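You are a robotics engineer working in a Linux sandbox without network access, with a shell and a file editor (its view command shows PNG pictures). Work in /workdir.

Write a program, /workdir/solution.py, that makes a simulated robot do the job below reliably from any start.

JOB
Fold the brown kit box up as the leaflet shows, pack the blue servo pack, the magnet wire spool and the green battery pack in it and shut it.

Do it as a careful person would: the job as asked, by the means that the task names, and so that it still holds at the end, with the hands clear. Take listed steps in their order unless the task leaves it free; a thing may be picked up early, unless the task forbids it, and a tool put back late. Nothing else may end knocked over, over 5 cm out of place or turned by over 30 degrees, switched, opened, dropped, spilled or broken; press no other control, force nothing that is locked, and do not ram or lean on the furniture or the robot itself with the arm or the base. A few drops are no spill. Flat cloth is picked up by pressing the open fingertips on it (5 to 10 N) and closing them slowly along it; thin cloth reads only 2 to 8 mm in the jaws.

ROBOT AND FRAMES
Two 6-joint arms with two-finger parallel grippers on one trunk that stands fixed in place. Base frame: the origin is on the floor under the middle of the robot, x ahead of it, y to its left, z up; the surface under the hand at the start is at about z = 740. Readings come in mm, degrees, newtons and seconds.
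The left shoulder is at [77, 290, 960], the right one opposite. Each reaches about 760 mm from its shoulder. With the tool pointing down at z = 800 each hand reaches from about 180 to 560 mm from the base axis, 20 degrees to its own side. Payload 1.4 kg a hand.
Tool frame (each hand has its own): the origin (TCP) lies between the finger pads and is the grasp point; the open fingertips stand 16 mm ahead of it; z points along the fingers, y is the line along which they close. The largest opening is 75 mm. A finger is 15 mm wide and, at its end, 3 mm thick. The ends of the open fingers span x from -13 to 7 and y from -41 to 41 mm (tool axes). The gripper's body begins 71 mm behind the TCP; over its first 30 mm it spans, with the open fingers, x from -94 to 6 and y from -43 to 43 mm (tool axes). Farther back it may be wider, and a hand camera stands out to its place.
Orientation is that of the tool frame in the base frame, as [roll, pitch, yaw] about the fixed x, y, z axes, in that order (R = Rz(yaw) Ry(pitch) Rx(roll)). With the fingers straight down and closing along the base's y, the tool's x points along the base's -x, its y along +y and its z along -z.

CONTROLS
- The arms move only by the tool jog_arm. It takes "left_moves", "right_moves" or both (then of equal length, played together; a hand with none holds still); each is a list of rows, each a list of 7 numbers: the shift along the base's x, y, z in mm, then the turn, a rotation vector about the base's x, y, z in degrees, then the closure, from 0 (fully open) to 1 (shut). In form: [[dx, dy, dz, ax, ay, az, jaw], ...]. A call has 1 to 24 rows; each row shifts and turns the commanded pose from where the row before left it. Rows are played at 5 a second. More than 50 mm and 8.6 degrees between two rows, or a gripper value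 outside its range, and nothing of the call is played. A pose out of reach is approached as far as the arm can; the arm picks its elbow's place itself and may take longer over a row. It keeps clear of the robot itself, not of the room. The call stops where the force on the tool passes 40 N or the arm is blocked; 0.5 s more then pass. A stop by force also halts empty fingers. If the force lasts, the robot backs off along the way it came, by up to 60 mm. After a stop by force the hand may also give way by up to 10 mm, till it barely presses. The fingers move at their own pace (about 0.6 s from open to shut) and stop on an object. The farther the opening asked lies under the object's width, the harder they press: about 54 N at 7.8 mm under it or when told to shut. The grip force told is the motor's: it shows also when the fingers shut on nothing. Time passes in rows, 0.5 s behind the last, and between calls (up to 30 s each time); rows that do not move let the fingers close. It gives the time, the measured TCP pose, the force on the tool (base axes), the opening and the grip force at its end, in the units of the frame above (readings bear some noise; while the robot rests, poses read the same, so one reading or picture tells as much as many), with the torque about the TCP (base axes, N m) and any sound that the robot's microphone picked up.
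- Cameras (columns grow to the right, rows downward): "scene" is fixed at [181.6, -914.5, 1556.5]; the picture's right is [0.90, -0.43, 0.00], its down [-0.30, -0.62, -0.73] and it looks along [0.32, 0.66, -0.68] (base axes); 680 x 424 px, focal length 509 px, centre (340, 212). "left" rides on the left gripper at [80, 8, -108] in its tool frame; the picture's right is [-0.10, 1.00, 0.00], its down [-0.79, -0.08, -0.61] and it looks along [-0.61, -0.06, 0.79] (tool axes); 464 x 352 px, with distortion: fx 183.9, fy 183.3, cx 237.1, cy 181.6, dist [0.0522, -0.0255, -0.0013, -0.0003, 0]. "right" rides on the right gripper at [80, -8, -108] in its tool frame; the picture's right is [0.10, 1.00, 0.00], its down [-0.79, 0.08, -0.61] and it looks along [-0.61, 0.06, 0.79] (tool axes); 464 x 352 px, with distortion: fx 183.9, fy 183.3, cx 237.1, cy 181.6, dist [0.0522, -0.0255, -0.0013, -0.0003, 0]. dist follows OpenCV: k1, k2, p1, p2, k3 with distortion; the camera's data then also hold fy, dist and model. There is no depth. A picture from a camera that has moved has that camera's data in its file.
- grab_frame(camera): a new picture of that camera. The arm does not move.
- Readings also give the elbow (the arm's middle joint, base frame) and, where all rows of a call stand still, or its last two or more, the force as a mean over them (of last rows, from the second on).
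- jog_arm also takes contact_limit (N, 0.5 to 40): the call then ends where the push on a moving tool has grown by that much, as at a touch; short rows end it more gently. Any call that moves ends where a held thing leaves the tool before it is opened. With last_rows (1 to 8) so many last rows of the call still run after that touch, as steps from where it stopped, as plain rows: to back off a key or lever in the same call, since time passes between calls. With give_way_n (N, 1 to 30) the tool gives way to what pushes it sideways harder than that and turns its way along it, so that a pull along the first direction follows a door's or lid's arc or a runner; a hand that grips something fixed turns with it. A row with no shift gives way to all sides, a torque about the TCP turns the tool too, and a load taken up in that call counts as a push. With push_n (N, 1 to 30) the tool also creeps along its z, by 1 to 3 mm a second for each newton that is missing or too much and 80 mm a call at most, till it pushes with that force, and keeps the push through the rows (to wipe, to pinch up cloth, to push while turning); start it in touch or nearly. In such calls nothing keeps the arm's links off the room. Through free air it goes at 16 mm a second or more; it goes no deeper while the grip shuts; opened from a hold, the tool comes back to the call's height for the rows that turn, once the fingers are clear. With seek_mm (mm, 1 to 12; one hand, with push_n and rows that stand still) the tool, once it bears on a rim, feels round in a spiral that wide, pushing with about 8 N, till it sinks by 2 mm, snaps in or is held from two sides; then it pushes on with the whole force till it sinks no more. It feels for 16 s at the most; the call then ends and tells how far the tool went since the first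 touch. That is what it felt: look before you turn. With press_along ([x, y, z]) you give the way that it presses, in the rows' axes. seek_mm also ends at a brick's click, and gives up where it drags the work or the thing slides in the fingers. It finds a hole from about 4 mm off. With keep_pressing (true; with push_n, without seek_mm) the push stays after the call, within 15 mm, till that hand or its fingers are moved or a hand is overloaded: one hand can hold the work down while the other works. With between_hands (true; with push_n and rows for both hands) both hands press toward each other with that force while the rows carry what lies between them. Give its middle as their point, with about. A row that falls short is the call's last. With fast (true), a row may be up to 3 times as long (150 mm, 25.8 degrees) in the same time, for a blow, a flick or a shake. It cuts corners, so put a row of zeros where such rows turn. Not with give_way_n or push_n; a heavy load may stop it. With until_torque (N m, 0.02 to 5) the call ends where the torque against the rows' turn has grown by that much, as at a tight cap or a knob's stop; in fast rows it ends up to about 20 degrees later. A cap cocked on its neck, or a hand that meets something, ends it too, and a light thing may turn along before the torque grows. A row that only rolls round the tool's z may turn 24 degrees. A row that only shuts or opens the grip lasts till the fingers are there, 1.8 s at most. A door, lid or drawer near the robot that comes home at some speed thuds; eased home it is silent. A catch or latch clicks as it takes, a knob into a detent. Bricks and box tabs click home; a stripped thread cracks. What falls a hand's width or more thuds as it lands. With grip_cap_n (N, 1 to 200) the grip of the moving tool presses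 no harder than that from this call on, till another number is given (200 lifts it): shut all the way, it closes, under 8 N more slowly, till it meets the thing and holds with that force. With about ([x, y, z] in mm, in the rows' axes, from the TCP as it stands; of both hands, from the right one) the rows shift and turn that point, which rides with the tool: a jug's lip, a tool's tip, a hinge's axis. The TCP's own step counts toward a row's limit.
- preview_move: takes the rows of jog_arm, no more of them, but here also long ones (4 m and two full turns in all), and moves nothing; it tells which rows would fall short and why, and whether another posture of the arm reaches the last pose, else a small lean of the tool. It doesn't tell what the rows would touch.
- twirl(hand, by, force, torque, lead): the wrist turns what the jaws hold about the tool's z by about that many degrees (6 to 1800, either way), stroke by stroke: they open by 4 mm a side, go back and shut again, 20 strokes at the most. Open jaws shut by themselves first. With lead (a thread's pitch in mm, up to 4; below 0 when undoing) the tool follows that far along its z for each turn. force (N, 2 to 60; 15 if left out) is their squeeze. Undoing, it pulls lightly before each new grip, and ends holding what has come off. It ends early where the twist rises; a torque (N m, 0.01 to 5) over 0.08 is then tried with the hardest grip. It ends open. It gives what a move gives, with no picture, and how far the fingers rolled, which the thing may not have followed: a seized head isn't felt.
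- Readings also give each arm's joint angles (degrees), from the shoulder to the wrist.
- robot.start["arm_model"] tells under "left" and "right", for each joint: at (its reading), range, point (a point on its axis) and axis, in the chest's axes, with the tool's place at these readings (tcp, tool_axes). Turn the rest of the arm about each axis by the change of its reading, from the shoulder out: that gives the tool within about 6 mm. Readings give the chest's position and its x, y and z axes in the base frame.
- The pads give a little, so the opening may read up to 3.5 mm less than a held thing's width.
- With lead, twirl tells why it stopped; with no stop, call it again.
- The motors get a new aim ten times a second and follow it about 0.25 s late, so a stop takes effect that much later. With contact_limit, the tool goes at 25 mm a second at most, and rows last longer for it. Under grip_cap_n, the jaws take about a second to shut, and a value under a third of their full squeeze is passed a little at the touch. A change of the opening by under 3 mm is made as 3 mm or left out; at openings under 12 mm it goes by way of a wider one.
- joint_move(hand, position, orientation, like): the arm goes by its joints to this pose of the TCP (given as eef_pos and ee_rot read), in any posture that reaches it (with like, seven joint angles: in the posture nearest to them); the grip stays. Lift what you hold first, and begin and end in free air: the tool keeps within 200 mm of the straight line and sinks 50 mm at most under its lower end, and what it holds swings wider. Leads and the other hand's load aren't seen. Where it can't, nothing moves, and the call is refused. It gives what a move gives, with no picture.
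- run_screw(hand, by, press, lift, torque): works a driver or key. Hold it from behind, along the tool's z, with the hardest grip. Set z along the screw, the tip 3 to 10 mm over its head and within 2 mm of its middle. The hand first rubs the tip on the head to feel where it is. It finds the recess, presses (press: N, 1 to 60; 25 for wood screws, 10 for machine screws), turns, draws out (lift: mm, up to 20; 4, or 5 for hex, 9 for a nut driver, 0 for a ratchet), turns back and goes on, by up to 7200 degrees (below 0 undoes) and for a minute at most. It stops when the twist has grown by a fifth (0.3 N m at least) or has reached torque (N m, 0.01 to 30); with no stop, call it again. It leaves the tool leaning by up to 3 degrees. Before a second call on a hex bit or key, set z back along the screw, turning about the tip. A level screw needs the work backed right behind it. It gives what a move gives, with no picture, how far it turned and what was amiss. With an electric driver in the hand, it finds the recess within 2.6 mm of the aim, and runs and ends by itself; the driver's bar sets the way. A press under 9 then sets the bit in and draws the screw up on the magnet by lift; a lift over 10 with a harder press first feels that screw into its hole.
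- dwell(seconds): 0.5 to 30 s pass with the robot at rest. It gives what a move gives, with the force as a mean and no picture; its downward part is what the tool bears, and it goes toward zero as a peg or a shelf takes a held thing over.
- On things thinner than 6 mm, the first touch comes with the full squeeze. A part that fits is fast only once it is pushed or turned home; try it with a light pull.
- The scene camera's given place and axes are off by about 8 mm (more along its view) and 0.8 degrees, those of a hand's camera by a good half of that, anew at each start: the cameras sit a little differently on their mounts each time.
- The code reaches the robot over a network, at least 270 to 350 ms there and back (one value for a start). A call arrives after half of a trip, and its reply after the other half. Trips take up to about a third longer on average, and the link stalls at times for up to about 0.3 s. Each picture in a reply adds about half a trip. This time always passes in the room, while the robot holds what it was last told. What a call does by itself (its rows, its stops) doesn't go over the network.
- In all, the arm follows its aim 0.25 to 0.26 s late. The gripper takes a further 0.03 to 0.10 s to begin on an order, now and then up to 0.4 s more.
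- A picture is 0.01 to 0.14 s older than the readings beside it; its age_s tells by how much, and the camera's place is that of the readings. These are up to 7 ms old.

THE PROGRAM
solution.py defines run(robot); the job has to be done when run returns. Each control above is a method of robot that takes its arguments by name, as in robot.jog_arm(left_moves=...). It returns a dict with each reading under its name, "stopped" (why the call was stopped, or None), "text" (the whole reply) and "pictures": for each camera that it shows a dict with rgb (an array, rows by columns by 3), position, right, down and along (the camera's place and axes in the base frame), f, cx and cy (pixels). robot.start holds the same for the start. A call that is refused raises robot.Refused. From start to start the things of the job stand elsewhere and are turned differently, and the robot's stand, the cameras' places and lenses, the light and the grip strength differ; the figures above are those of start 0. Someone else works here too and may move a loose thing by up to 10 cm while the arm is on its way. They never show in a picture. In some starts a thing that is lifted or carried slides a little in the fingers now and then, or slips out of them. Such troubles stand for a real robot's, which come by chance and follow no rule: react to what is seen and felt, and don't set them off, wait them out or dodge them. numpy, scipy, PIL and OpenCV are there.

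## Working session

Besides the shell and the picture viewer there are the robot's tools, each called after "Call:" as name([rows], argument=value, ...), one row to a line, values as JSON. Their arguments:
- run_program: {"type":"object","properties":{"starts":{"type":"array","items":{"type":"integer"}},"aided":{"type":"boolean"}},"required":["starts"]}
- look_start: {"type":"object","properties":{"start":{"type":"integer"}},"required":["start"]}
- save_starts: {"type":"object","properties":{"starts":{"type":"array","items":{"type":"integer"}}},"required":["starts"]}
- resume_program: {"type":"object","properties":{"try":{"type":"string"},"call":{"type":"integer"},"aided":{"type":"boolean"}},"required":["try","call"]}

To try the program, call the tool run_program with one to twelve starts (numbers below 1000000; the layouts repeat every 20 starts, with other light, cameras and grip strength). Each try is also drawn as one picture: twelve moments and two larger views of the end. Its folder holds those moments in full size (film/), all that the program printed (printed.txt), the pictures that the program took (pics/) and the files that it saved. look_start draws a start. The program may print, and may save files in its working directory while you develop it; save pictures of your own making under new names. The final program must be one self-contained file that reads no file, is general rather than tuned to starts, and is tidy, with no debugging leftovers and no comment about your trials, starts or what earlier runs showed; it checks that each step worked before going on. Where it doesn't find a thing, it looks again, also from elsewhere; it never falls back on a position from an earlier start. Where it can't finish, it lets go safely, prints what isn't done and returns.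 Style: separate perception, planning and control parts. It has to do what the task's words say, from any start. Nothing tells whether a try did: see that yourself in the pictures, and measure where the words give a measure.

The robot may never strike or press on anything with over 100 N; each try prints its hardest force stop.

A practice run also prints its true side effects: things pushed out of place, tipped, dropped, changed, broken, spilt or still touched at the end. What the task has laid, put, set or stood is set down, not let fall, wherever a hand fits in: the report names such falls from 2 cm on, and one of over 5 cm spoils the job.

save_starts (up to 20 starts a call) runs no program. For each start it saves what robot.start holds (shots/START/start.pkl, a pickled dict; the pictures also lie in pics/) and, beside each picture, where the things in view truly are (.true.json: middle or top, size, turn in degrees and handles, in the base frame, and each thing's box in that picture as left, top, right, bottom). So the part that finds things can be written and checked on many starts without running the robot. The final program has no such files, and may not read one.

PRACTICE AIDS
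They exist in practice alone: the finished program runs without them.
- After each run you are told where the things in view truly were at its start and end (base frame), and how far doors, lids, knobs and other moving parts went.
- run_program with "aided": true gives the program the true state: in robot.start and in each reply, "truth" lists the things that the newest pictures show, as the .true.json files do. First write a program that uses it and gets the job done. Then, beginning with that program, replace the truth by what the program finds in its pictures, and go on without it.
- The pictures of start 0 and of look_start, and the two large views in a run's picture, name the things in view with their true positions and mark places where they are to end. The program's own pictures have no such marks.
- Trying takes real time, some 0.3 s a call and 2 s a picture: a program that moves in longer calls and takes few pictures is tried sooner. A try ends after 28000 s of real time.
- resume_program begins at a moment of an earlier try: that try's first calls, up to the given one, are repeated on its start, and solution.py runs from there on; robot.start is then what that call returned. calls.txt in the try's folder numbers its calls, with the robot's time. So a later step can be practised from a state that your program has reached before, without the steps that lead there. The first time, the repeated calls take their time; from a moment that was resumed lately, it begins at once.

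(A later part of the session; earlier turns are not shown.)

```bash
cd /workdir && cat src/g_job.py
```

```text
# =====================================================================================================
# The job
# =====================================================================================================

SIDES = [Crease(name + " side", 84 * way * X, way * X, 49.5, 45, 168, 75, firm_grip=26) for name, way in (("far", 1), ("near", -1))]
WINGS = [Crease(name + " wing", vec(79.5 * way, -208, 0), way * X, 41.5, 18, 176, 84) for name, way in (("far", 1), ("near", -1))]
FLAP = Crease("flap", vec(0, -262.7, 0), -Y, 40, 35, 88, 37, steep=90)
TOP = Crease("wall top", vec(0, 123.7, 0), Y, 52.3, 12, 155, 70, 46, 6, 14, 38)
FRONT = Crease("front wall", vec(0, 71.2, 0), Y, 50, 25, 90, 85)
EARS = [Ear("far front ear", 1, 1), Ear("near front ear", -1, 1), Ear("far back ear", 1, -1), Ear("near back ear", -1, -1)]
ROLL, LIFTING, RAISING, SHUTTING = Roll(), LidLifting(), LidRaising(), LidShutting()
EAR_HOLD, ROLL_HOLD, LID_HOLD = Hold((-180, 135), (40, 28), 12), Hold((-30,), (25, 12), 20), Hold((16,), (35, 12), 13)

# How the folds may come out, as angle and doubt.
ROLLED = {"front wall": (90, 0), "wall top": (83, 0), "inner wall": (96, 0), "far side": (89.5, 0), "near side": (89.5, 0),
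          "far front ear": (90, 0), "near front ear": (90, 0)}
UNROLLED = {"front wall": (40, 15), "wall top": (55, 12), "inner wall": (40, 15)}
SHUT = {"back wall": (90, 1), "lid": (87, 5), "flap": (90, 0), "far wing": (90, 0), "near wing": (90, 0)}
SPRUNG = {"back wall": (50, 12), "lid": (45, 12), "flap": (52, 8)}

SURVEY = [((400, 190, 140), -60, (-8, 8)), ((470, 90, 125), 10, (-22, 10)), ((350, 110, 130), -115, (5, -12))]
SEARCH = [((330, 170, 225), -15, (0, 0)), ((430, 90, 225), 0, (-15, 5)), ((350, 130, 225), -100, (0, 0)), ((330, 260, 215), 45, (0, 0))]


class Job:
    def __init__(self, robot):
        self.watch = Watch(robot)
        self.rig = Rig(robot, self.watch.chains)
        self.hands = Hands(self.rig)
        self.resting, self.holding = set(), set()
        self.carried = None

    # ----- getting about -----

    def site(self, box=False, without=None):
        return Site(self.watch.chains, self.watch.frame, self.watch.slabs(box, without))

    def travel(self, arm, pose):
        self.resting.discard(arm)
        self.rig.travel(arm, pose, self.watch.slabs(without=self.carried and self.carried[0].part))

    def rest(self, *arms):
        for arm in arms:
            if arm in self.holding:
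                self.holding.remove(arm)
                self.hands.withdraw(arm)
            if arm not in self.resting:
                position, axes = REST[arm.hand]
                self.travel(arm, Pose(position - TABLE_Z * Z, axes, ZERO, FULL_GAP).moved(BASE, arm.frame))
                self.resting.add(arm)

    def take(self, hand):
        """An arm to work with; the other one makes way unless it is holding the box."""
        arm, other = self.rig[hand], self.rig[other_hand(hand)]
        if other not in self.holding:
            self.rest(other)
        arm.frame = self.watch.frame
        return arm

    # ----- looking -----

    def go_to_lookout(self, arm, place, yaw, tilt):
        """The place is given for the left hand."""
        side, arm.frame = vec(1, 1 if arm.hand == "left" else -1, 1), BASE
        self.travel(arm, Pose(place * side, tool_axes(side[1] * yaw, vec(*tilt, 0) * side), ZERO, FULL_GAP))

    def survey(self):
        watch, start = self.watch, self.rig.robot.start["pictures"]
        for attempt in range(3):
            self.rest(*self.rig.arms.values())
            scene, pictures = [Picture(start["scene"]), watch.grab("scene")], {}
            for hand in HANDS:
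                arm = self.take(hand)
                pictures[hand] = [Picture(start[hand])] * (attempt == 0) + [watch.grab(hand)]
                for place, yaw, tilt in SURVEY:
                    self.go_to_lookout(arm, place + attempt * vec(-25, -20, 25), yaw, tilt)
                    pictures[hand].append(watch.grab(hand))
            found = watch.survey(scene, pictures)
            for arm in self.rig.arms.values():
                arm.take_up(arm.command)
            if found:
                return
        raise Failed("the blank was not found")

    def glance(self, arm, panels=()):
        frame = self.watch.see_box(arm.hand)
        arm.frame = frame or arm.frame
        return frame is not None and self.watch.sure_of(panels)

    def inspect(self, arm, panels=()):
        """Look at the box and these folds from the places that promise to tell the most."""
        watch, numbers = self.watch, panel_numbers(*panels)
        spot = Shape(watch.angles).rim_points()[np.isin(RIMS.panel, numbers or [0])].mean(0)
        arm.frame, frame = watch.frame, watch.frame

        def doubt(pose):
            seen = watch.foresee(arm.hand, *pose.tool(frame))
            way = np.abs(arm.chain.joints(*pose.tool(frame)) - arm.q).max()
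            return seen.doubts[numbers].sum() + seen.doubt_at(spot) + way / 60

        poses = viewpoints(self.site(box=True), arm.hand, spot, self.rig[other_hand(arm.hand)].balls)
        found = False
        for pose in sorted(poses, key=doubt)[:4]:
            self.travel(arm, pose.moved(frame, arm.frame))
            found |= self.glance(arm)
            if found and watch.sure_of(panels):
                break
        if not found:
            raise Failed("the box was lost from view")

    def look(self, arm, panels=()):
        if not self.glance(arm, panels):
            self.inspect(arm, panels)

    def search(self, part):
        """Look all over the table for a part."""
        for hand in HANDS:
            arm = self.take(hand)
            for lookout in SEARCH:
                self.go_to_lookout(arm, *lookout)
                self.glance(arm)
                if self.watch.see_parts(hand, [part]):
                    return
        raise Failed("the %s was not found" % part.name)

    def approach(self, step, hover=None, panels=(), hands=None, avoid=(), box=False):
        """Plan a step and bring a hand above it; plan anew if the box turns out to lie elsewhere."""
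        for holder in self.holding:
            hands, avoid = [other_hand(holder.hand)], [holder.balls[None]]
        for _ in range(4):
            planned = self.watch.frame
            stance = choose(self.site(box), step, hands, avoid)
            if stance.room < LEAST_ROOM:
                raise Stopped("there is no room for the hand")
            arm, pose = self.take(stance.hand), hover(stance.values) if hover else step.poses(*stance.values)[0]
            self.travel(arm, pose)
            if not self.glance(arm, panels):
                self.inspect(arm, panels)
                self.travel(arm, pose)
                self.glance(arm)
            if planned.apart(self.watch.frame) < 25:
                return arm, stance.values
        raise Failed("the box doesn't stay in its place")

    # ----- placing and holding the box -----

    def make_room(self, steps, later=()):
        """Slide the box by one of its standing walls to where these steps can be done."""
        watch = self.watch
        walls = [c for c in (*SIDES, FRONT) if watch.angle(c.panel) > 30] or [FLAP] * int(watch.angle(FLAP.panel) > 30)
        for _ in range(4 if walls else 0):
            goal = choose_station(self.site(), Shape(watch.angles).rim_points()[RIMS.crease == 0][::3], steps, later)
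            if goal is None:
                return
            self.rest(*self.holding)
            kinds = tuple((c, watch.angle(c.panel), facing) for c in walls for facing in (0, 180))
            for share in (1, 0.5, 0.25):
                tow = Tow(kinds, watch.frame, watch.frame.toward(goal, share))
                if choose(self.site(), tow).room > 0:
                    break
            arm, values = self.approach(tow)
            if tow.start.apart(watch.frame) < 25:
                watch.disturb(values[0][0].panel, 6)
                watch.drift, watch.frame = 10, self.hands.tow(arm, tow, values)
                self.look(arm)

    def steady(self, hold, step, later=()):
        """See to it that one hand presses the box down, clear of where the other one has to work."""
        for holder in self.holding:
            free = choose(self.site(), step, [other_hand(holder.hand)], [holder.balls[None]])
            if free.room > min(choose(self.site(), step).room - 4, FAIR_ROOM):
                return
        self.rest(*self.holding)
        plans = []
        for hand in step.hands:
            first, *others = [choose(self.site(), due, [hand]) for due in (step, *later)]
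            others = [stance for stance in others if stance.room > FAIR_ROOM]
            balls = np.vstack([stance.balls for stance in (first, *others)])
            room = min(first.room, choose(self.site(box=True), hold, [other_hand(hand)], balls).room)
            plans.append((min(room, 16) + 4 * len(others), other_hand(hand), balls))
        _, hand, balls = max(plans, key=lambda plan: plan[0])
        arm, values = self.approach(hold, hands=[hand], avoid=balls, box=True)
        self.holding.add(arm)
        self.hands.press_down(arm, hold.poses(*values)[1])

    # ----- folding -----

    def stands_at(self, c):
        return self.watch.angle(c.panel) + 0.88 * self.watch.angle("inner wall") * (c is TOP)

    def crease(self, c, later=()):
        watch, arm = self.watch, None
        for _ in range(8):
            if self.stands_at(c) >= c.enough:
                return
            self.rest(*self.holding)
            self.make_room([c], later)
            keep = arm and choose(self.site(), c, [arm.hand]).room > FAIR_ROOM
            arm, values = self.approach(c, hands=[arm.hand] if keep else None)
            start = max(self.stands_at(c), 0)
            pinch = Pinch(c, start)
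            watch.expect({c.panel: (max(pinch.rest - 10, start) * (0.8 if c is TOP else 1), 22)})
            for number in carried_by(PANEL_NAMES.index(c.panel))[1:]:
                watch.disturb(PANEL_NAMES[number], 9 if c is TOP else 3)
            self.hands.pinch_up(arm, pinch, values)
            self.look(arm, [c.panel])
        if self.stands_at(c) < c.enough - 6:
            raise Failed("the %s is not folded" % c.panel)

    def fold_sides(self):
        """The handier side comes first, as the blank can then be slid by it.  If both are out of reach, the
        lid's flap is raised to serve for that."""
        rooms = {c.panel: choose(self.site(), c).room for c in (*SIDES, FLAP)}
        first, second = sorted(SIDES, key=lambda c: -rooms[c.panel])
        if rooms[first.panel] < min(rooms[FLAP.panel], 6):
            self.crease(FLAP)
        self.crease(first, [second])
        self.crease(second, EARS)

    def fold_ear(self, ear, later):
        watch = self.watch
        for _ in range(3):
            if watch.angle(ear.panel) >= EAR_ENOUGH:
                return
            self.make_room([ear], later)
            self.steady(EAR_HOLD, ear, later[:1])
            start = max(watch.angle(ear.panel), 0)
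            arm, values = self.approach(ear, lambda values: ear.pose(*values, start).raised(HOVER), [ear.panel, ear.wall])
            start, wall = max(watch.angle(ear.panel), 0), watch.angle(ear.wall)
            watch.expect({ear.panel: (75, 25), ear.wall: (wall, 4)})
            self.hands.fold_ear(arm, ear, values, wall, start)
            self.look(arm, [ear.panel])
        if watch.angle(ear.panel) < EAR_ENOUGH - 10:
            raise Failed("the %s is not folded" % ear.panel)

    def fold_ears(self):
        for number, ear in enumerate(EARS):
            self.fold_ear(ear, EARS[number + 1:])

    def roll_over(self):
        watch = self.watch
        for _ in range(3):
            if watch.angle("front wall") > 85 and watch.angle("inner wall") > 85:
                return
            if watch.angle("front wall") < 10:
                self.crease(TOP, [ROLL])
            self.make_room([ROLL])
            self.steady(ROLL_HOLD, ROLL)
            arm, values = self.approach(ROLL, panels=["front wall"])
            start = max(watch.angle("front wall"), 0)
            watch.expect(UNROLLED, ROLLED)
            self.hands.roll_over(arm, ROLL, values, start)
            self.look(arm, ["front wall"])
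        if watch.angle("inner wall") < 85:
            raise Failed("the front wall's tabs are not in their slots")

    def fold_lid(self):
        self.crease(FLAP, WINGS)
        first, second = sorted(WINGS, key=lambda c: -choose(self.site(), c).room)
        self.crease(first, [second])
        self.crease(second, [LIFTING, RAISING, SHUTTING])

    def lid_angle(self):
        return self.watch.angle("back wall") + self.watch.angle("lid")

    def approach_lid(self, lid):
        return self.approach(lid, lambda values: lid.pushing(values, max(self.lid_angle(), 14), 15).backed(70), ["back wall", "lid"])

    def raise_back_wall(self):
        watch = self.watch
        for _ in range(5):
            if self.lid_angle() > 33:
                return
            self.make_room([LIFTING, RAISING, SHUTTING])
            self.steady(LID_HOLD, RAISING, [LIFTING])
            if self.lid_angle() < 11:
                arm, values = self.approach(LIFTING, panels=["flap"])
                watch.expect({"back wall": (15, 9), "lid": (4, 4), "flap": (watch.angle("flap"), 4)})
                self.hands.lift_lid(arm, LIFTING, values, watch.angle("flap"))
            else:
                arm, values = self.approach_lid(RAISING)
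                start = self.lid_angle()
                watch.expect({"back wall": (35, 10), "lid": (5, 5)})
                self.hands.raise_lid(arm, RAISING, values, start)
            self.look(arm, ["back wall", "lid"])
        raise Failed("the back wall is not raised")

    # ----- packing and shutting -----

    def pack(self, part):
        watch = self.watch
        self.rest(*self.holding)
        for attempt in range(8):
            if watch.place_of(part) is None:
                self.search(part)
            place = watch.packed.get(part)
            if place and (part.like(place, part.berth).apart(part.berth) < 45 or attempt > 3):
                return
            source = watch.place_of(part)
            carry, stance = plan_carry(self.site(True, part), part, source, watch.frame.carrying(part.berth))
            if stance.room < LEAST_ROOM:
                continue
            arm, taking = self.take(stance.hand), carry.taking(*stance.values)
            arm.frame = source
            self.travel(arm, taking.backed(45).raised(HOVER))
            seen = watch.see_parts(arm.hand, {part, *watch.places}).get(part)
            if seen is None:
                watch.note_part(part, None)
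            elif source.apart(part.like(seen, source)) < 30:
                arm.frame = part.like(seen, source)
                self.carried = carry, arm.frame, taking
                if self.hands.pick_up(arm, part, taking, part.span(stance.values[0][0])):
                    self.deliver(arm, carry, stance.values)
                self.carried = None
        raise Failed("the %s is not in the box" % part.name)

    def deliver(self, arm, carry, values):
        watch, setting = self.watch, carry.setting(*values)
        berth, arm.frame = watch.frame.relative(carry.target), carry.target
        self.travel(arm, setting.raised(HOVER))
        if norm(berth.origin) < 70:
            self.look(arm)
            arm.frame = arm.frame.carrying(berth)
            if arm.frame.apart(carry.target) > 15:
                self.travel(arm, setting.raised(HOVER))
        self.hands.set_down(arm, setting)
        watch.note_part(carry.part, arm.frame.carrying(carry.arrival(*values)))
        watch.see_parts(arm.hand, [carry.part])

    def shut(self):
        watch = self.watch
        for _ in range(4):
            self.make_room([SHUTTING])
            arm, values = self.approach_lid(SHUTTING)
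            start, flap = self.lid_angle(), watch.angle("flap")
            watch.expect(SPRUNG, SHUT)
            self.hands.shut_lid(arm, SHUTTING, values, start, flap)
            self.look(arm, ["lid"])
            if self.lid_angle() > 172:
                return
        raise Failed("the lid doesn't stay shut")

    # ----- the whole -----

    def let_go(self):
        """Put back what is carried, and take the hands off the work.  Gives the arms that were at it."""
        busy = sorted(set(self.rig.arms.values()) - self.resting, key=lambda arm: (arm in self.holding, arm.hand))
        self.holding.clear()
        for arm in busy:
            if len(arm.load):
                carry, arm.frame, taking = self.carried
                if arm.width > min(carry.part.size) - 6:
                    self.travel(arm, taking.raised(HOVER))
                    self.hands.set_down(arm, taking)
                arm.load, self.carried = NOTHING, None
                self.watch.note_part(carry.part, None)
                self.watch.see_parts(arm.hand, [carry.part])
            self.hands.let_go(arm)
        return busy

    def persist(self, step, *arguments):
        """Do a step; after a stop, let go, look at the box afresh and go on from how it is."""
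        for attempt in range(4):
            try:
                if attempt:
                    busy = self.let_go()
                    if busy and self.watch.clutter:
                        self.watch.drift = 20
                        self.inspect(busy[0], self.watch.loose_panels())
                return step(*arguments)
            except Stopped as stop:
                trouble = stop
        raise Failed(trouble)

    def steps(self):
        return [("finding the things", self.survey), ("raising the sides", self.fold_sides), ("folding in the ears", self.fold_ears),
                ("rolling the front wall over", self.roll_over), ("folding the lid's flap and wings", self.fold_lid),
                ("raising the back wall", self.raise_back_wall), *[("packing the " + part.name, self.pack, part) for part in PARTS],
                ("shutting the lid", self.shut)]


def run(robot):
    job = Job(robot)
    steps = job.steps()
    try:
        while steps:
            job.persist(*steps[0][1:])
            steps.pop(0)
    except Failed as trouble:
        print("Not done: %s.  Cause: %s." % (", ".join(step[0] for step in steps), trouble))
    try:
        if steps:
            job.let_go()
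        job.rest(*job.rig.arms.values())
    except Stopped as stop:
        print("The hands are not back at rest: %s." % stop)
```

```bash
cd /workdir && cat src/b_kin.py src/d5_watch.py src/d3_calib.py
```

```text
# =====================================================================================================
# The arms: kinematics, compliance and the room they take up.  All of it works on stacks of poses.
# =====================================================================================================

HANDS = ("left", "right")
SHOULDER = {"left": vec(60, 300, 960), "right": vec(60, -300, 960)}
WRIST_TO_TCP = vec(44, 0, 166.25)
UPPER_ARM, FOREARM, WRIST_LINK = vec(0, 0, 264), vec(-60, 0, 245), vec(0, 0, 74)
JOINT_LOW, JOINT_HIGH = vec(-140, -88, 2, -88, -88, -118), vec(140, 118, 175, 88, 88, 118)
JOINT_STIFFNESS = vec(76, 76, 76, 13, 13, 10)       # N m / rad
JOINT_FRICTION = vec(0.25, 1.2, 0.8, 0.9, 0.55, 0.5)  # lag in degrees
FINGERTIP = vec(4, 0, 16)
FULL_GAP = 75.0
SHELF_FRONT, SHELF_BOTTOM, SHELF_TOP = 160.0, 792.0, 864.0

# Balls that outline an arm: link (0 tool, 1 and 2 wrist, 3 forearm, 4 upper arm), centre in its axes, radius.
BALL_PAIRS = [(0, -5, 40, 29, 6), (0, 6, 51, -29, 6), (0, 1, 60, -66, 5), (0, -54, 55, -28, 3), (0, -95, 14, -101, 3),
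              (0, -52, 63, -76, 3), (0, -91, 59, -59, 5), (0, -21, 30, -23, 6), (2, -84, 20, -4, 12),
              (2, -9, 19, -71, 29), (3, -15, 27, -12, 21), (3, 63, 21, -242, 37), (3, 15, 42, -215, 40)]
BALL_SINGLES = [(0, -16, 7, -115, 17), (0, -44, -2, -92, 10), (0, 95, 2, -125, 10), (0, 39, -4, -127, 4),
                (0, 90, -4, -107, 4), (0, -89, 8, -62, 8), (1, -3, 1, 12, 30), (1, -4, -1, -15, 29), (2, 11, 0, 32, 21),
                (2, -68, 0, 11, 29), (2, -67, -1, -21, 31), (2, 0, 0, -58, 46), (2, -39, 0, -29, 31),
                (3, -13, 1, 6, 32), (3, -2, 0, -32, 43), (3, 0, 0, -89, 35), (3, 0, 0, -135, 32), (3, 0, 0, -185, 30),
                (4, 3, 0, -54, 45), (4, 2, 1, -110, 36)]
BALLS = np.vstack([BALL_PAIRS, np.multiply(BALL_PAIRS, [1, 1, -1, 1, 1]), BALL_SINGLES]).astype(float)
BEHIND_FINGERS = (BALLS[:, 0] > 0) | (BALLS[:, 3] < -50)
BALL_REACH = (BALLS[:, 4:] + BALLS[:, 4]).astype(np.float32)


class Chain:
    """The kinematics of one arm.  q are joint angles as the motors read them; the true ones differ by offsets."""

    def __init__(self, hand, offsets=0.0):
        self.hand, self.shoulder, self.offsets = hand, SHOULDER[hand], offsets

    def joints(self, position, axes):
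        return self.solve(position, axes)[0]

    def solve(self, position, axes):
        """Joint angles for TCP poses, and roughly how many mm are left to the end of the arm's range."""
        wrist = position - apply(axes, WRIST_TO_TCP) - self.shoulder
        swing = heading(wrist)
        m = turn(Z, -swing) @ axes
        pitch = np.degrees(np.arctan2(m[..., 0, 2], m[..., 2, 2])) % 360
        r = norm(wrist[..., :2]) - 20 - WRIST_LINK[2] * sin(pitch)
        z = wrist[..., 2] - WRIST_LINK[2] * cos(pitch)
        upper, fore = norm(UPPER_ARM), norm(FOREARM)
        bend = np.arccos(np.clip((r * r + z * z - upper ** 2 - fore ** 2) / (2 * upper * fore), -1, 1))
        lift = np.degrees(np.arctan2(r, z) - np.arctan2(fore * np.sin(bend), upper + fore * np.cos(bend)))
        elbow = np.degrees(bend + np.arctan2(-FOREARM[0], FOREARM[2]))
        q = np.stack([swing, lift, elbow, pitch - lift - elbow, -np.degrees(np.arcsin(np.clip(m[..., 1, 2], -1, 1))),
                      np.degrees(np.arctan2(m[..., 1, 0], m[..., 1, 1]))], -1) - self.offsets
        return q, np.minimum(upper + fore - np.hypot(r, z), joint_room(q))

    def links(self, q):
        """Places and axes of the six joints' links, from the shoulder out."""
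        q = q + self.offsets
        axes = [turn(Z, q[..., 0])]
        for axis, k in ((Y, 1), (Y, 2), (Y, 3), (X, 4), (Z, 5)):
            axes.append(axes[-1] @ turn(axis, q[..., k]))
        places = [self.shoulder + 0 * q[..., :3]]
        for link, offset in zip(axes, (20 * X, UPPER_ARM, FOREARM, WRIST_LINK, ZERO)):
            places.append(places[-1] + apply(link, offset))
        return places, axes

    def tcp(self, q):
        places, axes = self.links(q)
        return places[5] + apply(axes[5], WRIST_TO_TCP), axes[5]

    def deflection(self, q, point, force, torque=ZERO):
        """How far the joints' aim has to lie beyond q for the hand to push with this force at this place."""
        places, axes = self.links(q)
        torques = [np.sum(link[..., k] * (np.cross(point - place, force) + torque), -1)
                   for place, link, k in zip(places, axes, (2, 1, 1, 1, 0, 2))]
        return np.degrees(np.stack(torques, -1) / 1000 / JOINT_STIFFNESS)

    def balls(self, q):
        places, axes = self.links(q)
        origins = np.stack([places[5] + apply(axes[5], WRIST_TO_TCP), places[4], places[4], places[3], places[2]], -2)
        link = BALLS[:, 0].astype(int)
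        return origins[..., link, :] + apply(np.stack(axes[:0:-1], -3)[..., link, :, :], BALLS[:, 1:4])


def joint_room(q):
    return 2 * np.minimum(q - JOINT_LOW, JOINT_HIGH - q).min(-1)


def read_pose(reading, hand):
    return vec(*reading[hand + "_eef_pos"]), Rotation.from_euler("xyz", reading[hand + "_ee_rot"], degrees=True).as_matrix()


def room_to_shelf(centres):
    ahead = np.maximum(centres[..., 0] - SHELF_FRONT, -20)
    beside = np.maximum(centres[..., 2] - SHELF_TOP, SHELF_BOTTOM - centres[..., 2])
    gap = np.where(beside > 0, np.hypot(np.maximum(ahead, 0), beside), np.maximum(ahead, beside))
    return (gap - BALLS[:, 4]).min(-1)


def room_between(a, b):
    a, b = ((centres - SHOULDER["left"]).astype(np.float32) for centres in (a, b))
    square = (a * a).sum(-1)[..., :, None] + (b * b).sum(-1)[..., None, :] - 2 * a @ np.swapaxes(b, -1, -2)
    return (np.sqrt(np.abs(square)) - BALL_REACH).min((-1, -2))


# =====================================================================================================
# Perception: what is known of the work place
# =====================================================================================================

class Watch:
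    """Keeps the box's frame and folds, the clutter and the parts' places (of packed ones: in the box frame) up to
    date from pictures."""

    def __init__(self, robot):
        self.robot = robot
        self.cameras = {hand: HandCamera(hand, robot.start) for hand in HANDS}
        self.chains = {hand: camera.chain for hand, camera in self.cameras.items()}
        self.palettes, self.latest, self.places, self.packed = {}, {}, {}, {}
        self.frame, self.drift, self.clutter = BASE, 0.0, []
        self.angles, self.doubts = np.zeros((2, len(PANELS)))
        self.other_cases = []

    def grab(self, camera):
        return Picture(self.robot.grab_frame(camera=camera)["pictures"][camera])

    def angle(self, panel):
        return self.angles[PANEL_NAMES.index(panel)]

    def sure_of(self, panels):
        return (self.doubts[panel_numbers(*panels)] < KNOWN).all()

    def expect(self, case, *other_cases):
        """The box is handled.  Each case tells how its folds may come out, as {panel: (angle, doubt)}; with no
        doubt, a fold is locked.  The next picture that can tell them apart decides."""
        self.angles, self.doubts = self.folds(case)
        self.other_cases, self.drift = other_cases, max(self.drift, 8)

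    def folds(self, case):
        angles, doubts = self.angles.copy(), self.doubts.copy()
        for number, fold in zip(panel_numbers(*case), case.values()):
            angles[number], doubts[number] = fold
        return angles, doubts

    def disturb(self, panel, doubt):
        number = PANEL_NAMES.index(panel)
        if self.doubts[number] or not self.angles[number]:
            self.doubts[number] = max(doubt, self.doubts[number])

    def loose_panels(self):
        return [name for name in PANEL_NAMES if not self.sure_of([name])]

    def place_of(self, part):
        return self.frame.carrying(self.packed[part]) if part in self.packed else self.places.get(part)

    def note_part(self, part, place):
        self.places.pop(part, None)
        self.packed.pop(part, None)
        if place and part.fits_at(self.frame.relative(place)):
            self.packed[part] = self.frame.relative(place)
        elif place:
            self.places[part] = place

    def slabs(self, box=True, without=None):
        parts = [Slab(patch(self.place_of(part).to_base(part.outline()[0]), 4), part.size[2] + CARD)
                 for part in PARTS if part is not without and (part in self.places or part in self.packed and box)]
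        return self.clutter + parts + (box_slabs(self.frame, self.angles) if box else [])

    def guess_frame(self, pictures):
        """A first frame for the flat blank, from a picture of the scene camera."""
        picture = pictures[-1].tint(Palette.learn(pictures))
        eye = picture.eye.from_base(Frame(vec(380, 30, TABLE_Z), 0.0))
        seen = BoxFit(picture, Sighting(eye, pose_play(eye, 60, 17, 6, 0.6), self.angles, self.doubts)).solve(6000)
        spin = picture.eye.axes @ seen.eye.axes.T
        ray = spin @ -seen.eye.place
        return Frame(picture.eye.place + ray * (TABLE_Z - picture.eye.place[2]) / ray[2], heading(spin @ X)), seen.good

    def survey(self, scene, pictures):
        """Measure the arms and map the table from each hand's pictures; tells whether that came out well."""
        frame, found = self.guess_frame(scene)
        views = {self.cameras[hand]: [] for hand in pictures}
        for camera, seen in views.items():
            self.palettes[camera.hand] = Palette.learn(pictures[camera.hand])
            for picture in pictures[camera.hand]:
                self.latest[camera.hand] = picture.tint(self.palettes[camera.hand])
                eye = picture.eye.from_base(frame)
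                play = pose_play(eye, *((15, 1.5) if found else (60, 15)), 10, 4, eye.place + 60 * Z)
                seen.append((picture, BoxFit(picture, Sighting(eye, play, self.angles, self.doubts)).solve(2500 if found else 8000)))
            if sum(sighting.good for _, sighting in seen) < 3:
                return False
        self.frame, misfit = calibrate(frame, views)
        eyes = [(picture, sighting.eye.to_base(self.frame)) for seen in views.values() for picture, sighting in seen if sighting.good]
        for part in PARTS:
            place, fit = max((find_part(picture, eye, part) for picture, eye in eyes), key=lambda find: find[1])
            if fit > PART_FOUND:
                self.places[part] = place
        self.clutter = [find_clutter(eyes, self.frame, self.places.values())]
        return misfit < 1.5

    def box_fit(self, picture, eye, drift, case):
        eye = eye.from_base(self.frame)
        return BoxFit(picture, Sighting(eye, pose_play(eye, drift, drift / 3, 3.5, 0.8), *self.folds(case)))

    def foresee(self, hand, position, axes):
        """What a picture from this pose of the hand would leave in doubt."""
        fit = self.box_fit(self.latest[hand], self.cameras[hand].mount.on(position, axes), max(self.drift, 8), {})
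        return fit.sighting(fit.start, foreseen=True)

    def sight(self, picture, eye, case):
        """The box in a picture: near its last place or, if it shows much better so, farther off."""
        seen = self.box_fit(picture, eye, self.drift + 2, case).solve(600 + int(40 * self.drift))
        if seen.match < 0.8:
            moved = self.box_fit(picture, eye, 55, case).solve(5000)
            if moved.match > 0.75 and moved.support > 1.3 * seen.support + 8:
                return moved
        return seen

    def see_box(self, hand):
        """Look for the box with a hand's camera.  Gives the box's frame as that arm has to take it for work
        under its fingers, or None if the picture doesn't tell."""
        camera = self.cameras[hand]
        picture = self.latest[hand] = self.grab(hand).tint(self.palettes[hand])
        seen, *rivals = sorted((self.sight(picture, camera.eye(picture), case) for case in ({}, *self.other_cases)),
                               key=lambda sighting: -sighting.evidence)
        if any(seen.evidence - rival.evidence < 4 and np.abs(seen.angles - rival.angles).max() > 25 for rival in rivals):
            return None
        (position, axes), (own_position, own_axes) = camera.tool(picture), seen.eye.carrier(camera.mount)
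        spin = axes @ own_axes.T
        spot = (position + axes @ FINGERTIP) * vec(1, 1, 0) + TABLE_Z * Z
        own_spot = own_position + spin.T @ (spot - position)
        if not seen.good or seen.doubt_at(own_spot) > 4:
            return None
        yaw = heading(spin @ X)
        self.frame = Frame((position - spin @ own_position) * vec(1, 1, 0) + TABLE_Z * Z, yaw)
        self.angles, self.doubts, self.other_cases = seen.angles, np.where(seen.doubts > 0, np.maximum(seen.doubts, 2), 0), []
        self.drift = min(self.drift, seen.doubt_at(ZERO))
        return Frame(spot - turn(Z, yaw) @ own_spot, yaw)

    def see_parts(self, hand, parts):
        """Look for parts with a hand's camera; gives those that it shows well."""
        picture = self.latest[hand] = self.grab(hand).tint(self.palettes[hand])
        eye = self.cameras[hand].eye(picture)
        finds = {part: find_part(picture, eye, part) for part in parts}
        found = {part: place for part, (place, fit) in finds.items() if fit > PART_FOUND and norm(place.origin - eye.place) < 480}
        for part, place in found.items():
            self.note_part(part, place)
        return found


# =====================================================================================================
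# Perception: where the hands and their cameras truly are
# =====================================================================================================

APEXES = vec((5, -39, 16), (5, 39, 16))    # the points of the open fingers, in the tool frame


class HandCamera:
    """A hand's camera: its mount as the robot states it, and mount and arm as they were measured."""

    def __init__(self, hand, start):
        position, axes = read_pose(start, hand)
        eye = Picture(start["pictures"][hand]).eye
        self.hand, self.chain = hand, Chain(hand)
        self.stated = self.mount = Eye(axes.T @ (eye.place - position), axes.T @ eye.axes)

    def joints(self, picture):
        return Chain(self.hand).joints(*picture.eye.carrier(self.stated))

    def tool(self, picture):
        return self.chain.tcp(self.joints(picture))

    def eye(self, picture):
        return self.mount.on(*self.tool(picture))

    def adjust(self, values):
        self.chain.offsets, self.mount = values[:6], self.stated.moved(values[6:], self.stated.place)

    def find_apexes(self, pictures):
        """The open fingers' points in the picture: the fingers are what stays dark in all pictures."""
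        bright = np.max([picture.rgb.mean(-1) for picture in pictures], 0)
        found = []
        for pixel in pictures[0].project(self.stated, APEXES):
            steps = np.stack(np.meshgrid(np.arange(-22, 22, 0.25), np.arange(-20, 30, 0.25)), -1)
            patch = sample(bright, pixel + steps)
            dark = patch < (np.percentile(patch[-60:], 15) + np.percentile(patch[:40], 30)) / 2
            count, labels = cv2.connectedComponents(dark.astype(np.uint8))
            finger = np.bincount(labels[-8:].ravel(), minlength=count + 1)[1:].argmax() + 1
            found.append(pixel + steps[labels == finger][:120].mean(0) - vec(0, 1.2))
        return np.array(found)


def calibrate(frame, views):
    """Fit the joint offsets and camera mounts to sightings of the resting blank.  views maps each camera to
    its pictures and their sightings.  Gives the blank's frame and how badly the sightings disagree."""
    apexes = {camera: camera.find_apexes([picture for picture, _ in seen]) for camera, seen in views.items()}
    usual = np.r_[60, 60, 20, np.tile([2.5] * 6 + [4] * 3 + [0.4] * 3, len(views))]
    goods = [(camera, camera.joints(picture), sighting) for camera, seen in views.items() for picture, sighting in seen if sighting.good]
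    plays = [np.c_[0.6 * sighting.play, pose_play(sighting.eye, 0, 0, 1.5, 0.4)] for _, _, sighting in goods]
    scales = [np.linalg.inv(np.linalg.cholesky(play @ play.T)) for play in plays]

    def adjust(values):
        for camera, own in zip(views, values[3:].reshape(-1, 12)):
            camera.adjust(own)
        return Frame(frame.origin + vec(*values[:2], 0), frame.yaw + values[2])

    def misfits(values):
        box = adjust(values * usual)
        eyes = [camera.mount.on(*camera.chain.tcp(q)).from_base(box) for camera, q, _ in goods]
        twists = [scale @ sighting.eye.twist_to(eye) for eye, scale, (_, _, sighting) in zip(eyes, scales, goods)]
        tips = [(seen[0][0].project(camera.mount, APEXES) - apexes[camera]).ravel() / 0.5 for camera, seen in views.items()]
        return np.concatenate(twists + tips + [values])

    fit = least_squares(misfits, 0 * usual, loss="soft_l1", f_scale=2)
    return adjust(fit.x * usual), np.sqrt(np.mean(fit.fun ** 2))
```

```bash
cd /workdir && cat dev/rp.py dev/lv.py && ls runs | tail -12 && python dev/lv.py 061 12 | head -70
```

```text
"""rp.py RUN START a b [panels]: per call, the calibrated fingertip in the true box frame;  rp.py RUN START pics i j k: contact sheet"""
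import sys; sys.path.insert(0,'/workdir/dev')
from data import *
d=glob.glob('/workdir/runs/%03d_start%s'%(int(sys.argv[1]),sys.argv[2]))[0]; log=pickle.load(open(d+'/log.pkl','rb'))
SHORT=dict(zip(PANEL_NAMES,'floor fw wt iw bw lid flap fs ffe fbe fwg ns nfe nbe nwg'.split()))
base=int(open(d+'/out.txt').readline().split('/')[0]) if not glob.glob(d+'/snap_0.pkl') else 0
if os.path.exists(d+'/base.txt'): base=int(open(d+'/base.txt').read())
if sys.argv[3]=='pics':
    ims=[]
    for i in map(int,sys.argv[4:]):
        k,kw,r=log[i-base]; cam,data=list(r['pictures'].items())[0]; im=np.asarray(data['rgb'],np.uint8)[...,::-1]
        im=im[::-1,::-1].copy() if cam!='scene' else cv2.resize(im[60:320,70:413],(464,352)); cv2.putText(im,'%d %s'%(i,cam),(4,18),0,.55,(0,255,255),2); ims.append(im)
    grid(ims,min(3,len(ims))); sys.exit()
sn=sorted(glob.glob(d+'/snap_*.pkl')); off={h:pickle.load(open(sn[0],'rb'))['cams'][h][0] for h in HANDS} if sn else pickle.load(open(d+'/off.pkl','rb'))
a,b=map(int,sys.argv[3:5]); W=sys.argv[5].split(',') if sys.argv[5:] else []; T={}
for i,(k,kw,r) in enumerate(log):
    seen={tname(t['name']):t for t in r.get('truth',[])}; T.update(seen)
    if not a<=i+base<=b: continue
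    f=T['floor']; f=Frame(vec(*f['centre'][:2],740),wrap(f['yaw']+180)); s='%d %s'%(i+base,k[:4]+' '+kw.get('camera',''))
    for h in HANDS:
        if kw.get(h+'_moves'):
            q=Chain(h).joints(*read_pose(r,h)); p,ax=Chain(h,off[h]).tcp(q); A=f.axes.T@ax
            s+='%s n%d tip%s z%s y%s w%.0f F%s'%(h[0],len(kw[h+'_moves']),f.from_base(p+ax@FINGERTIP).round(0),(A[:,2]*10).round(0),(A[:,1]*10).round(0),r[h+'_gripper_width'],(f.axes.T@vec(*r[h+'_contact_force'])).round(0))
    print(s.replace('. ',' ').replace('.]',']').replace('  ',' '),'(%.0f,%.0f,%.0f)'%(*f.origin[:2],f.yaw),*['%s=%.0f'%(SHORT[n],t['now']) for n,t in seen.items() if SHORT.get(n) in W and 'now' in t],r.get('heard') or '',(r.get('stopped') or '')[:70])
"""compact log view: lv.py RUN START [from_call [to_call]] ; merges a stroke with the next see line"""
import sys,re,glob
d=glob.glob('/workdir/runs/%03d_start%s*'%(int(sys.argv[1]),sys.argv[2]))[0]; a=int(sys.argv[3]) if sys.argv[3:] else 0; b=int(sys.argv[4]) if sys.argv[4:] else 1e9
out=[]
for l in open(d+'/out.txt'):
    l=l.rstrip(); m=re.match(r'(\d+)/(\d+) +(.*)',l)
    if not m: out.append(l); continue
    n,t,s=int(m[1]),m[2],m[3]
    if not a<=n<=b: continue
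    if s.startswith('see'):
        k=re.match(r'see (\w) m(\S+) (\S+)(?: z\S+)? (T\S+)? ?(.*)',s)
        txt=k[5].strip(); bad=k[3]=='NONE' or float(k[2].split('/')[0])<.7
        if k[3]!='NONE' and k[4]:
            e=[float(u)-float(v) for u,v in zip(k[3][1:-1].split(','),k[4][2:-1].split(','))]
            if max(abs(e[0]),abs(e[1]))>22 or abs(e[2])>4: bad=True
        if txt or bad: out[-1]+=' |%s%s %s'%(k[1],(' m'+k[2]+' '+k[3]+(k[4] or '')) if bad else '',re.sub(r'\([23]\)','',txt))
    elif s.startswith('survey'): out.append('%d %s'%(n,s.split('[')[0]))
    else: out.append('%d %s'%(n,s.replace('room ','r').replace('PINCH_UP','P')))
print('\n'.join(o[:260] for o in out))
060_start1
060_start10
060_start12
060_start17
060_start18
060_start3
060_start6
060_start9
061_start12
061_start15
061_start17
061_start18
22 survey True (289,74,34) T(298,78,35) 
22 == snapshot 0
25 P far side l 180 -1 -0 r24 |l fs 25/24(4) |l fs 22/24
33 P far side l 180 -3 -0 r24 |l fs 41/40
39 P far side l 180 -3 -0 r24 |l fs 78/78
45 station (286,70,34) -> (355,113,-6) 3>21 5s
47 TOW  l ['far side', (78.0), 180] -0 0 r24 |l fs 78/78
54 P near side l 180 -45 5 r23
55 STOP ('stopped in row 14 (left hand): the force on the tool passed its limit at 40 N (the readings are from after t
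55 LETGO |l ns 4/0(4)
60 P near side l 180 -45 7 r23 |l ns 6/0(10) |l ns 4/0(4)
68 P near side l 180 -45 7 r23 |l ns 6/0(10) |l ns 3/0(4)
76 P near side l 180 -45 7 r23 |l ns 6/0(10) |l ns 4/0(4)
84 P near side l 180 -45 6 r23 |l ns 5/0(10) |l ns 4/0(4)
92 P near side l 180 -45 7 r23 |l ns 6/0(10) |l ns 4/0(4)
100 P near side l 180 -45 7 r23 |l ns 5/0(10) |l ns 4/0(4)
108 P near side l 180 -45 7 r23 |l ns 6/1(10) |l ns 4/1
116 P near side l 180 -45 7 r22 |l ns 7/2(10) |l ns 5/2
122 ABORT Failed('the near side is not folded')
122 end fs=78 cpu 24
```

```bash
cd /workdir && python dev/rp.py 061 12 20 68 fs,ns && python dev/rp.py 061 12 pics 53 58 59 60 63 65
```

```text
20 jog_ r n24 tip[ -82 -209 113] z[ -1 -1 -10] y[-8 6 1] w75 F[-3 -1 0] (298,78,35)  
21 jog_ r n8 tip[ -92 -202 121] z[ -3 -1 -10] y[-9 3 2] w75 F[-3 -2 -0] (298,78,35) ns=-0  
22 grab right (298,78,35) ns=-0  
23 jog_ r n20 tip[-252 -336 170] z[ -0 -0 -10] y[ 6 8 -0] w75 F[ 4 -2 1] (298,78,35) fs=-0  
24 jog_ l n12 tip[92 -2 72] z[ -0 -0 -10] y[10 -0 -0] w75 F[-2 4 0] (298,78,35) fs=-0 ns=-0  
25 grab left (298,78,35) fs=-0 ns=-0  
26 jog_ l n14 tip[91 0 1] z[ -1 -0 -10] y[10 -0 -1] w59 F[ 6 -3 20] (299,79,35) fs=0 ns=-0  
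27 jog_ l n14 tip[84 1 19] z[ 7 -0 -7] y[ 7 -0 7] w46 F[-1 -1 21] (298,78,35) fs=24 ns=0  
28 jog_ l n13 tip[101 -2 72] z[ 0 -0 -10] y[10 -0 0] w69 F[ 0 -0 -2] (298,77,35) fs=24  
29 grab left (298,77,35) fs=24  
30 jog_ l n9 tip[ 99  3 103] z[ -0  0 -10] y[ 6 -8 -0] w75 F[ 1 -5 0] (298,77,35) fs=24 ns=-0  
31 grab left (298,77,35) fs=24 ns=-0  
32 jog_ l n10 tip[93 -3 71] z[ 0 -0 -10] y[10 -0 0] w75 F[-2 5 1] (298,77,35) fs=24 ns=-0  
33 grab left (298,77,35) fs=24 ns=-0  
34 jog_ l n14 tip[84 -3 2] z[ -0 -0 -10] y[10 -0 -0] w64 F[ 3 -2 20] (298,77,35) fs=25 ns=0  
35 jog_ l n14 tip[80 -4 19] z[ 7 -0 -7] y[ 7 -0 7] w42 F[ 6 1 16] (296,76,35) fs=80 ns=0  
36 jog_ l n13 tip[93 -6 73] z[ 0 -0 -10] y[10 -0 0] w69 F[-0 -1 -2] (295,75,35) fs=40  
37 grab left (295,75,35) fs=40  
38 jog_ l n3 tip[95 -6 73] z[ -0 -0 -10] y[10 -0 -0] w75 F[-1 1 1] (295,75,35) fs=40  
39 grab left (295,75,35) fs=40  
40 jog_ l n14 tip[75 -2 2] z[ -0 -0 -10] y[10 -0 -0] w59 F[ 3 -3 19] (295,75,35) fs=49 ns=0  
41 jog_ l n7 tip[64 -2 9] z[ 3 -0 -10] y[10 -0 3] w42 F[ 0 -2 17] (295,75,35) fs=87 ns=0  
42 jog_ l n20 tip[60 -2 13] z[ 7 -0 -7] y[ 7 -0 7] w12 F[-0 1 2] (295,75,35) fs=132 ns=0  stopped in row 11 (left hand): the held thing left the tool; the comma
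43 jog_ l n11 tip[57 -2 6] z[ 7 -0 -7] y[ 7 -0 7] w9 F[ 4 1 20] (295,75,35) fs=139 ns=0  
44 jog_ l n13 tip[67 -2 67] z[ -0 -0 -10] y[10 -0 -0] w42 F[ 0 0 -1] (294,74,35) fs=78 ns=0  
45 grab left (294,74,35) fs=78 ns=0  
46 jog_ l n3 tip[80 0 68] z[ -0 -0 -10] y[10 -0 -0] w36 F[-2 3 -0] (294,74,35) fs=78 ns=0  
47 grab left (294,74,35) fs=78 ns=0  
48 jog_ l n10 tip[76 2 29] z[ -0 -0 -10] y[10 -0 -0] w2 F[-1 -1 3] (295,75,35) fs=89 ns=0  
49 jog_ l n24 tip[77 -7 31] z[ -0 -0 -10] y[10 -0 -0] w36 F[-4 2 1] (367,110,-4) fs=78 ns=0  
50 jog_ l n5 tip[78 -6 74] z[ -0 -0 -10] y[10 -0 -0] w36 F[ 1 1 -2] (367,110,-4) fs=78 ns=0  
51 grab left (367,110,-4) fs=78 ns=0  
52 jog_ l n24 tip[-114  40  70] z[ 0 -1 -10] y[-10  1 -0] w75 F[ 2 -2 -0] (367,110,-4) ns=0 fs=78  
53 jog_ l n2 tip[-111  40  70] z[ 0 -1 -10] y[-10  0 -0] w75 F[ 1 -2 -0] (367,110,-4) ns=0 fs=78  
54 grab left (367,110,-4) ns=0 fs=78  
55 jog_ l n14 tip[-125  43  4] z[ 0 -1 -10] y[-10  0 -0] w66 F[-1 1 6] (365,110,-4) ns=0 fs=78  stopped in row 14 (left hand): the force on the tool passed its limit 
56 jog_ l n11 tip[-125  48  90] z[ 0 -1 -10] y[-10  0 -0] w75 F[-1 -0 -2] (366,109,-4) ns=0 fs=78  
57 jog_ l n18 tip[-120  3 105] z[ 0  0 -10] y[-3 9 0] w75 F[-3 2 -0] (366,109,-4) ns=0 fs=78  
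58 grab left (366,109,-4) ns=0 fs=78  
59 jog_ l n18 tip[-111  44  76] z[ -0 -1 -10] y[-10  0 -0] w75 F[ 3 -1 0] (366,109,-4) ns=0 fs=78  
60 grab left (366,109,-4) ns=0 fs=78  
61 jog_ l n14 tip[-124  39  3] z[ -0 -1 -10] y[-10  0  0] w54 F[-7 -0 27] (366,109,-4) ns=0 fs=78  
62 jog_ l n14 tip[-106  38  21] z[-7 -1 -7] y[-7 -0 7] w42 F[-4 -2 16] (366,109,-4) ns=0 fs=78  
63 jog_ l n13 tip[-115  40  75] z[ -0 -1 -10] y[-10  0 -0] w68 F[ 1 1 -2] (366,110,-4) ns=0 fs=78  
64 grab left (366,110,-4) ns=0 fs=78  
65 jog_ l n18 tip[-120  -5 102] z[ 0  0 -10] y[-3 9 0] w74 F[-3 2 -0] (366,110,-4) ns=0 fs=78  
66 grab left (366,110,-4) ns=0 fs=78  
67 jog_ l n18 tip[-114  41  73] z[ -0 -1 -10] y[-10  0  0] w74 F[ 3 -1 -1] (366,110,-4) ns=0 fs=78  
68 grab left (366,110,-4) ns=0 fs=78  Traceback (most recent call last):
  File "/workdir/dev/rp.py", line 11, in <module>
    k,kw,r=log[i-base]; cam,data=list(r['pictures'].items())[0]; im=np.asarray(data['rgb'],np.uint8)[...,::-1]
                                 ~~~~~~~~~~~~~~~~~~~~~~~~~~~^^^
IndexError: list index out of range
```

```bash
cd /workdir && python dev/lv.py 061 15 86 215 | cut -c1-200 && python dev/rp.py 061 15 96 112 fs,ns,ffe,nfe | grep jog | cut -c1-150
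```

```text
96 jog_ l n6 tip[32 78 72] z[ -1  0 -10] y[-0 10 0] w26 F[ 4 -1 -1] (384,57,-1) ffe=-2 fs=60  
98 jog_ l n5 tip[ 78 101 107] z[ 0 -0 -10] y[3 9 0] w75 F[-7 3 -1] (384,57,-1) ffe=-2 fs=60  
100 jog_ l n8 tip[ 61 124 66] z[ -1  0 -10] y[ 9 5 -1] w0 F[ 7 -3 -1] (384,57,-1) ffe=-2  
102 jog_ l n9 tip[ 64 121 34] z[ -1 -0 -10] y[ 9 5 -1] w0 F[ 4 -1 -0] (384,57,-1) ffe=-2 fs=60  
103 jog_ l n24 tip[68 32 29] z[ -1 -0 -10] y[-9 4 1] w0 F[ 5 -2 -2] (384,57,-1) fs=60 ffe=-2  
104 jog_ l n8 tip[38 75 33] z[ -1 -0 -10] y[-1 10 0] w0 F[ 5 -1 -1] (384,57,-1) ffe=-2 fs=60  
105 jog_ l n6 tip[35 77 75] z[ -1  0 -10] y[-0 10 0] w26 F[ 3 -1 -1] (384,57,-1) ffe=-2 fs=60  
107 jog_ l n14 tip[-86 116 75] z[ 1  0 -10] y[-10  0 -1] w0 F[ 3 -1 -0] (384,57,-1) nfe=-0  
109 jog_ l n10 tip[-84 119 30] z[ 1  0 -10] y[-10  0 -1] w2 F[-3 -1 -0] (384,57,-1) nfe=3 ns=87  
110 jog_ l n24 tip[-69 33 33] z[ 1 -0 -10] y[9 4 1] w2 F[ 3 -2 -0] (384,57,-1) nfe=156 ns=85  
111 jog_ l n12 tip[-42 74 33] z[ 1 -0 -10] y[ 0 10 -0] w2 F[ 3 -1 -1] (384,57,-1) nfe=93 ns=87  
112 jog_ l n6 tip[-35 75 76] z[ 1 -0 -10] y[-0 10 -0] w26 F[-0 -1 -2] (384,57,-1) nfe=85 ns=82  Traceback (most recent call last):
  File "/workdir/dev/lv.py", line 16, in <module>
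    if txt or bad: out[-1]+=' |%s%s %s'%(k[1],(' m'+k[2]+' '+k[3]+(k[4] or '')) if bad else '',re.sub(r'\([23]\)','',txt))
                   ~~~^^^^
IndexError: list index out of range
```

```bash
cd /workdir && sed -i 's/^out=\[\]/out=[""]/' dev/lv.py && python dev/lv.py 061 17 140 215 | cut -c1-170 && python dev/rp.py 061 17 141 200 fw,wt,iw | grep -E "jog.*(n1[3-9]|n[5-9]|n2)" | awk '{print}' | grep -E "tip\[ *-?[0-9]+ +[0-9]+ +-?[0-3]?[0-9]\]" | cut -c1-130
```

```text
140 == snapshot 2
142 P wall top l 180 -12 5 r22 |l wt 3/1(9) iw -1/1(8) |l wt 4/1(6) iw 0/1(7) |l wt 4/1(5) iw 1/1(6) |l wt 5/1(4) iw 2/1(5) |l wt 2/1(4) iw -2/1(4) |l iw -1/1(4)
156 P wall top l 180 -12 6 r23 |l wt 4/1(10) iw -2/-1(9) |l wt 4/1(7) iw -1/-1(7) |l wt 4/1(5) iw -1/-1(6) |l wt 5/1(4) iw -0/-1(5) |l wt 1/1(4) iw -4/-1(4) |l iw -2/-1(4
170 P wall top l 180 -0 -0 r24 |l wt 4/2(9) iw -3/-1(9) fs 77/65 |l wt 5/2(7) iw -2/-1(7) fs 73/65 |l wt 4/2(5) iw -2/-1(6) |l wt 2/2(4) iw -4/-1(5) |l wt 4/2(4) iw -2/-1
184 P wall top l 180 0 0 r24 |l wt 13/2(8) iw -2/13(8) |l wt 14/2(6) iw -1/13(7) |l wt 11/2(5) iw -3/13(6) |l wt 13/2(4) iw -1/13(5) |l wt 14/2(4) iw -0/13(4) |l wt 13/2 
199 P wall top l 180 0 0 r24 |l wt 13/2(8) iw -1/14(9) fs 65/78 |l wt 12/2(6) iw -2/14(7) fs 68/78 |l wt 14/2(5) iw -1/14(6) |l wt 15/2(4) iw 0/14(5) |l wt 15/2(4) iw 0/1
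213 P wall top l 180 0 0 r24
143 jog_ l n14 tip[ 10 149  1] z[ -1 -0 -10] y[-0 10 -0] w69 F[-2 6 20] (397,110,0) iw=-0 wt=0 fw=-0  
144 jog_ l n14 tip[ 4 137 32] z[-1 7 -7] y[-1 7 7] w46 F[-6 8 25] (398,110,-1) wt=1 iw=1 fw=0  
157 jog_ l n14 tip[ 5 150  1] z[ -1 -0 -10] y[-0 10 -0] w62 F[-0 4 21] (396,114,-1) iw=1 wt=2 fw=-0  
158 jog_ l n14 tip[-11 129 26] z[-2 6 -8] y[-2 7 7] w46 F[-7 4 24] (407,110,-9) wt=1 fw=0 iw=-1  
171 jog_ l n14 tip[ -8 150  0] z[ -0 -0 -10] y[-0 10 -0] w60 F[ 2 4 22] (401,118,-8) iw=-0 wt=1 fw=-0  
172 jog_ l n14 tip[ -4 138 18] z[-0 7 -7] y[-2 7 7] w46 F[-5 5 21] (404,115,-10) wt=2 iw=-1 fw=-0  
185 jog_ l n14 tip[ -9 150  0] z[ -0 -0 -10] y[-0 10 -0] w60 F[-1 4 20] (401,119,-9) iw=-1 wt=2 fw=-0  
186 jog_ l n14 tip[ -8 148 25] z[-0 7 -7] y[-0 7 7] w46 F[-0 1 1] (400,117,-9) wt=3 iw=13 fw=0  stopped in row 14 (left hand): the
187 jog_ l n2 tip[ -8 144 20] z[-0 7 -7] y[-0 7 7] w45 F[ 5 2 18] (401,117,-9) wt=2 iw=13 fw=-0  
200 jog_ l n14 tip[ -6 145  0] z[ -0 -0 -10] y[-0 10 -0] w68 F[ 2 4 20] (396,109,-9) iw=13 wt=2 fw=-0  
```

```bash
cd /workdir && ls old old/src8 && grep -n -i "top" old/src8/*.py | head -20; grep -n -i "top" dev/x1.py dev/x2.py | head -20; ls start0/pics pics view | head -40
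```

```text
old:
hook_ctx4.py
src8
src9
src_ctx4

old/src8:
a_geom.py
b_kin.py
c_box.py
d1_sight.py
d2_fit.py
e_plan.py
f_ctrl.py
g_job.py
hook.py
old/src8/a_geom.py:66:    """Fingers down and turned by yaw, then the hand's top leant along the level vector tilt by its length."""
old/src8/b_kin.py:12:SHELF_FRONT, SHELF_BOTTOM, SHELF_TOP = 160.0, 792.0, 864.0
old/src8/b_kin.py:82:    beside = np.maximum(centres[..., 2] - SHELF_TOP, SHELF_BOTTOM - centres[..., 2])
old/src8/c_box.py:38:          "wall top": strip("front wall", 123.7, 130.3, 81), "inner wall": strip("wall top", 130.3, 176, 80.5, 79.5),
old/src8/e_plan.py:57:    """Clearance of clouds of balls from the table and from blocks (x0, x1, y0, y1, top) that stand on it."""
old/src8/e_plan.py:59:    for x0, x1, y0, y1, top in blocks:
old/src8/e_plan.py:61:                           np.maximum(y0 - points[..., 1], points[..., 1] - y1), points[..., 2] - top], -1)
old/src8/e_plan.py:215:    """The back wall and the lid.  angle is the sum of their folds; the back wall stops at a right angle."""
old/src8/f_ctrl.py:10:class Stopped(Exception):
old/src8/f_ctrl.py:133:        fingers makes the robot stop as if it had lost a thing; the rest of the rows is then sent again."""
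old/src8/f_ctrl.py:142:            stop = self.reading["stopped"]
old/src8/f_ctrl.py:143:            if stop and "left the tool" not in stop:
old/src8/f_ctrl.py:146:                raise Stopped(stop)
old/src8/f_ctrl.py:148:                arm.command = arm.measured() if stop else arm.command
old/src8/f_ctrl.py:150:            row = re.search(r"row (\d+)", stop or "")
old/src8/f_ctrl.py:176:                raise Stopped("the %s hand fell short: %s" % (arm.hand, notes[0]))
old/src8/f_ctrl.py:199:            raise Stopped("the %s hand finds no way to its place" % arm.hand)
old/src8/g_job.py:11:TOP = Crease("wall top", vec(0, 123.7, 0), Y, 52.3, 12, 155, 6, 14)
old/src8/g_job.py:69:        inside = 10 if start < 8 else min(FULL_GAP - 8 - reach, c.length, 38 if c is TOP else 99)
old/src8/hook.py:4:np.set_printoptions(precision=1,suppress=True,linewidth=220)
dev/x1.py:3:np.set_printoptions(precision=1,suppress=True,linewidth=200)
dev/x1.py:63:            if s.r['stopped']:
dev/x1.py:64:                print('STOPPED',s.r['stopped'])
dev/x2.py:3:np.set_printoptions(precision=1,suppress=True,linewidth=200)
dev/x2.py:97:                if s.strict and any('reach' in k or 'stopped' in k for k,v in ex): s.show('abort'); raise SystemExit
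dev/x2.py:98:            if s.r['stopped']:
dev/x2.py:113:    "fingers down, turned by yaw; then the tool's top is leant by lean toward the heading 'toward' (box frame)"
pics:

start0/pics:
000_left.json
000_left.png
000_right.json
000_right.png
000_scene.json
000_scene.png

view:
a.png
b.png
b17.png
leaf.png
m0.png
m1.png
m2.png
m3.png
```

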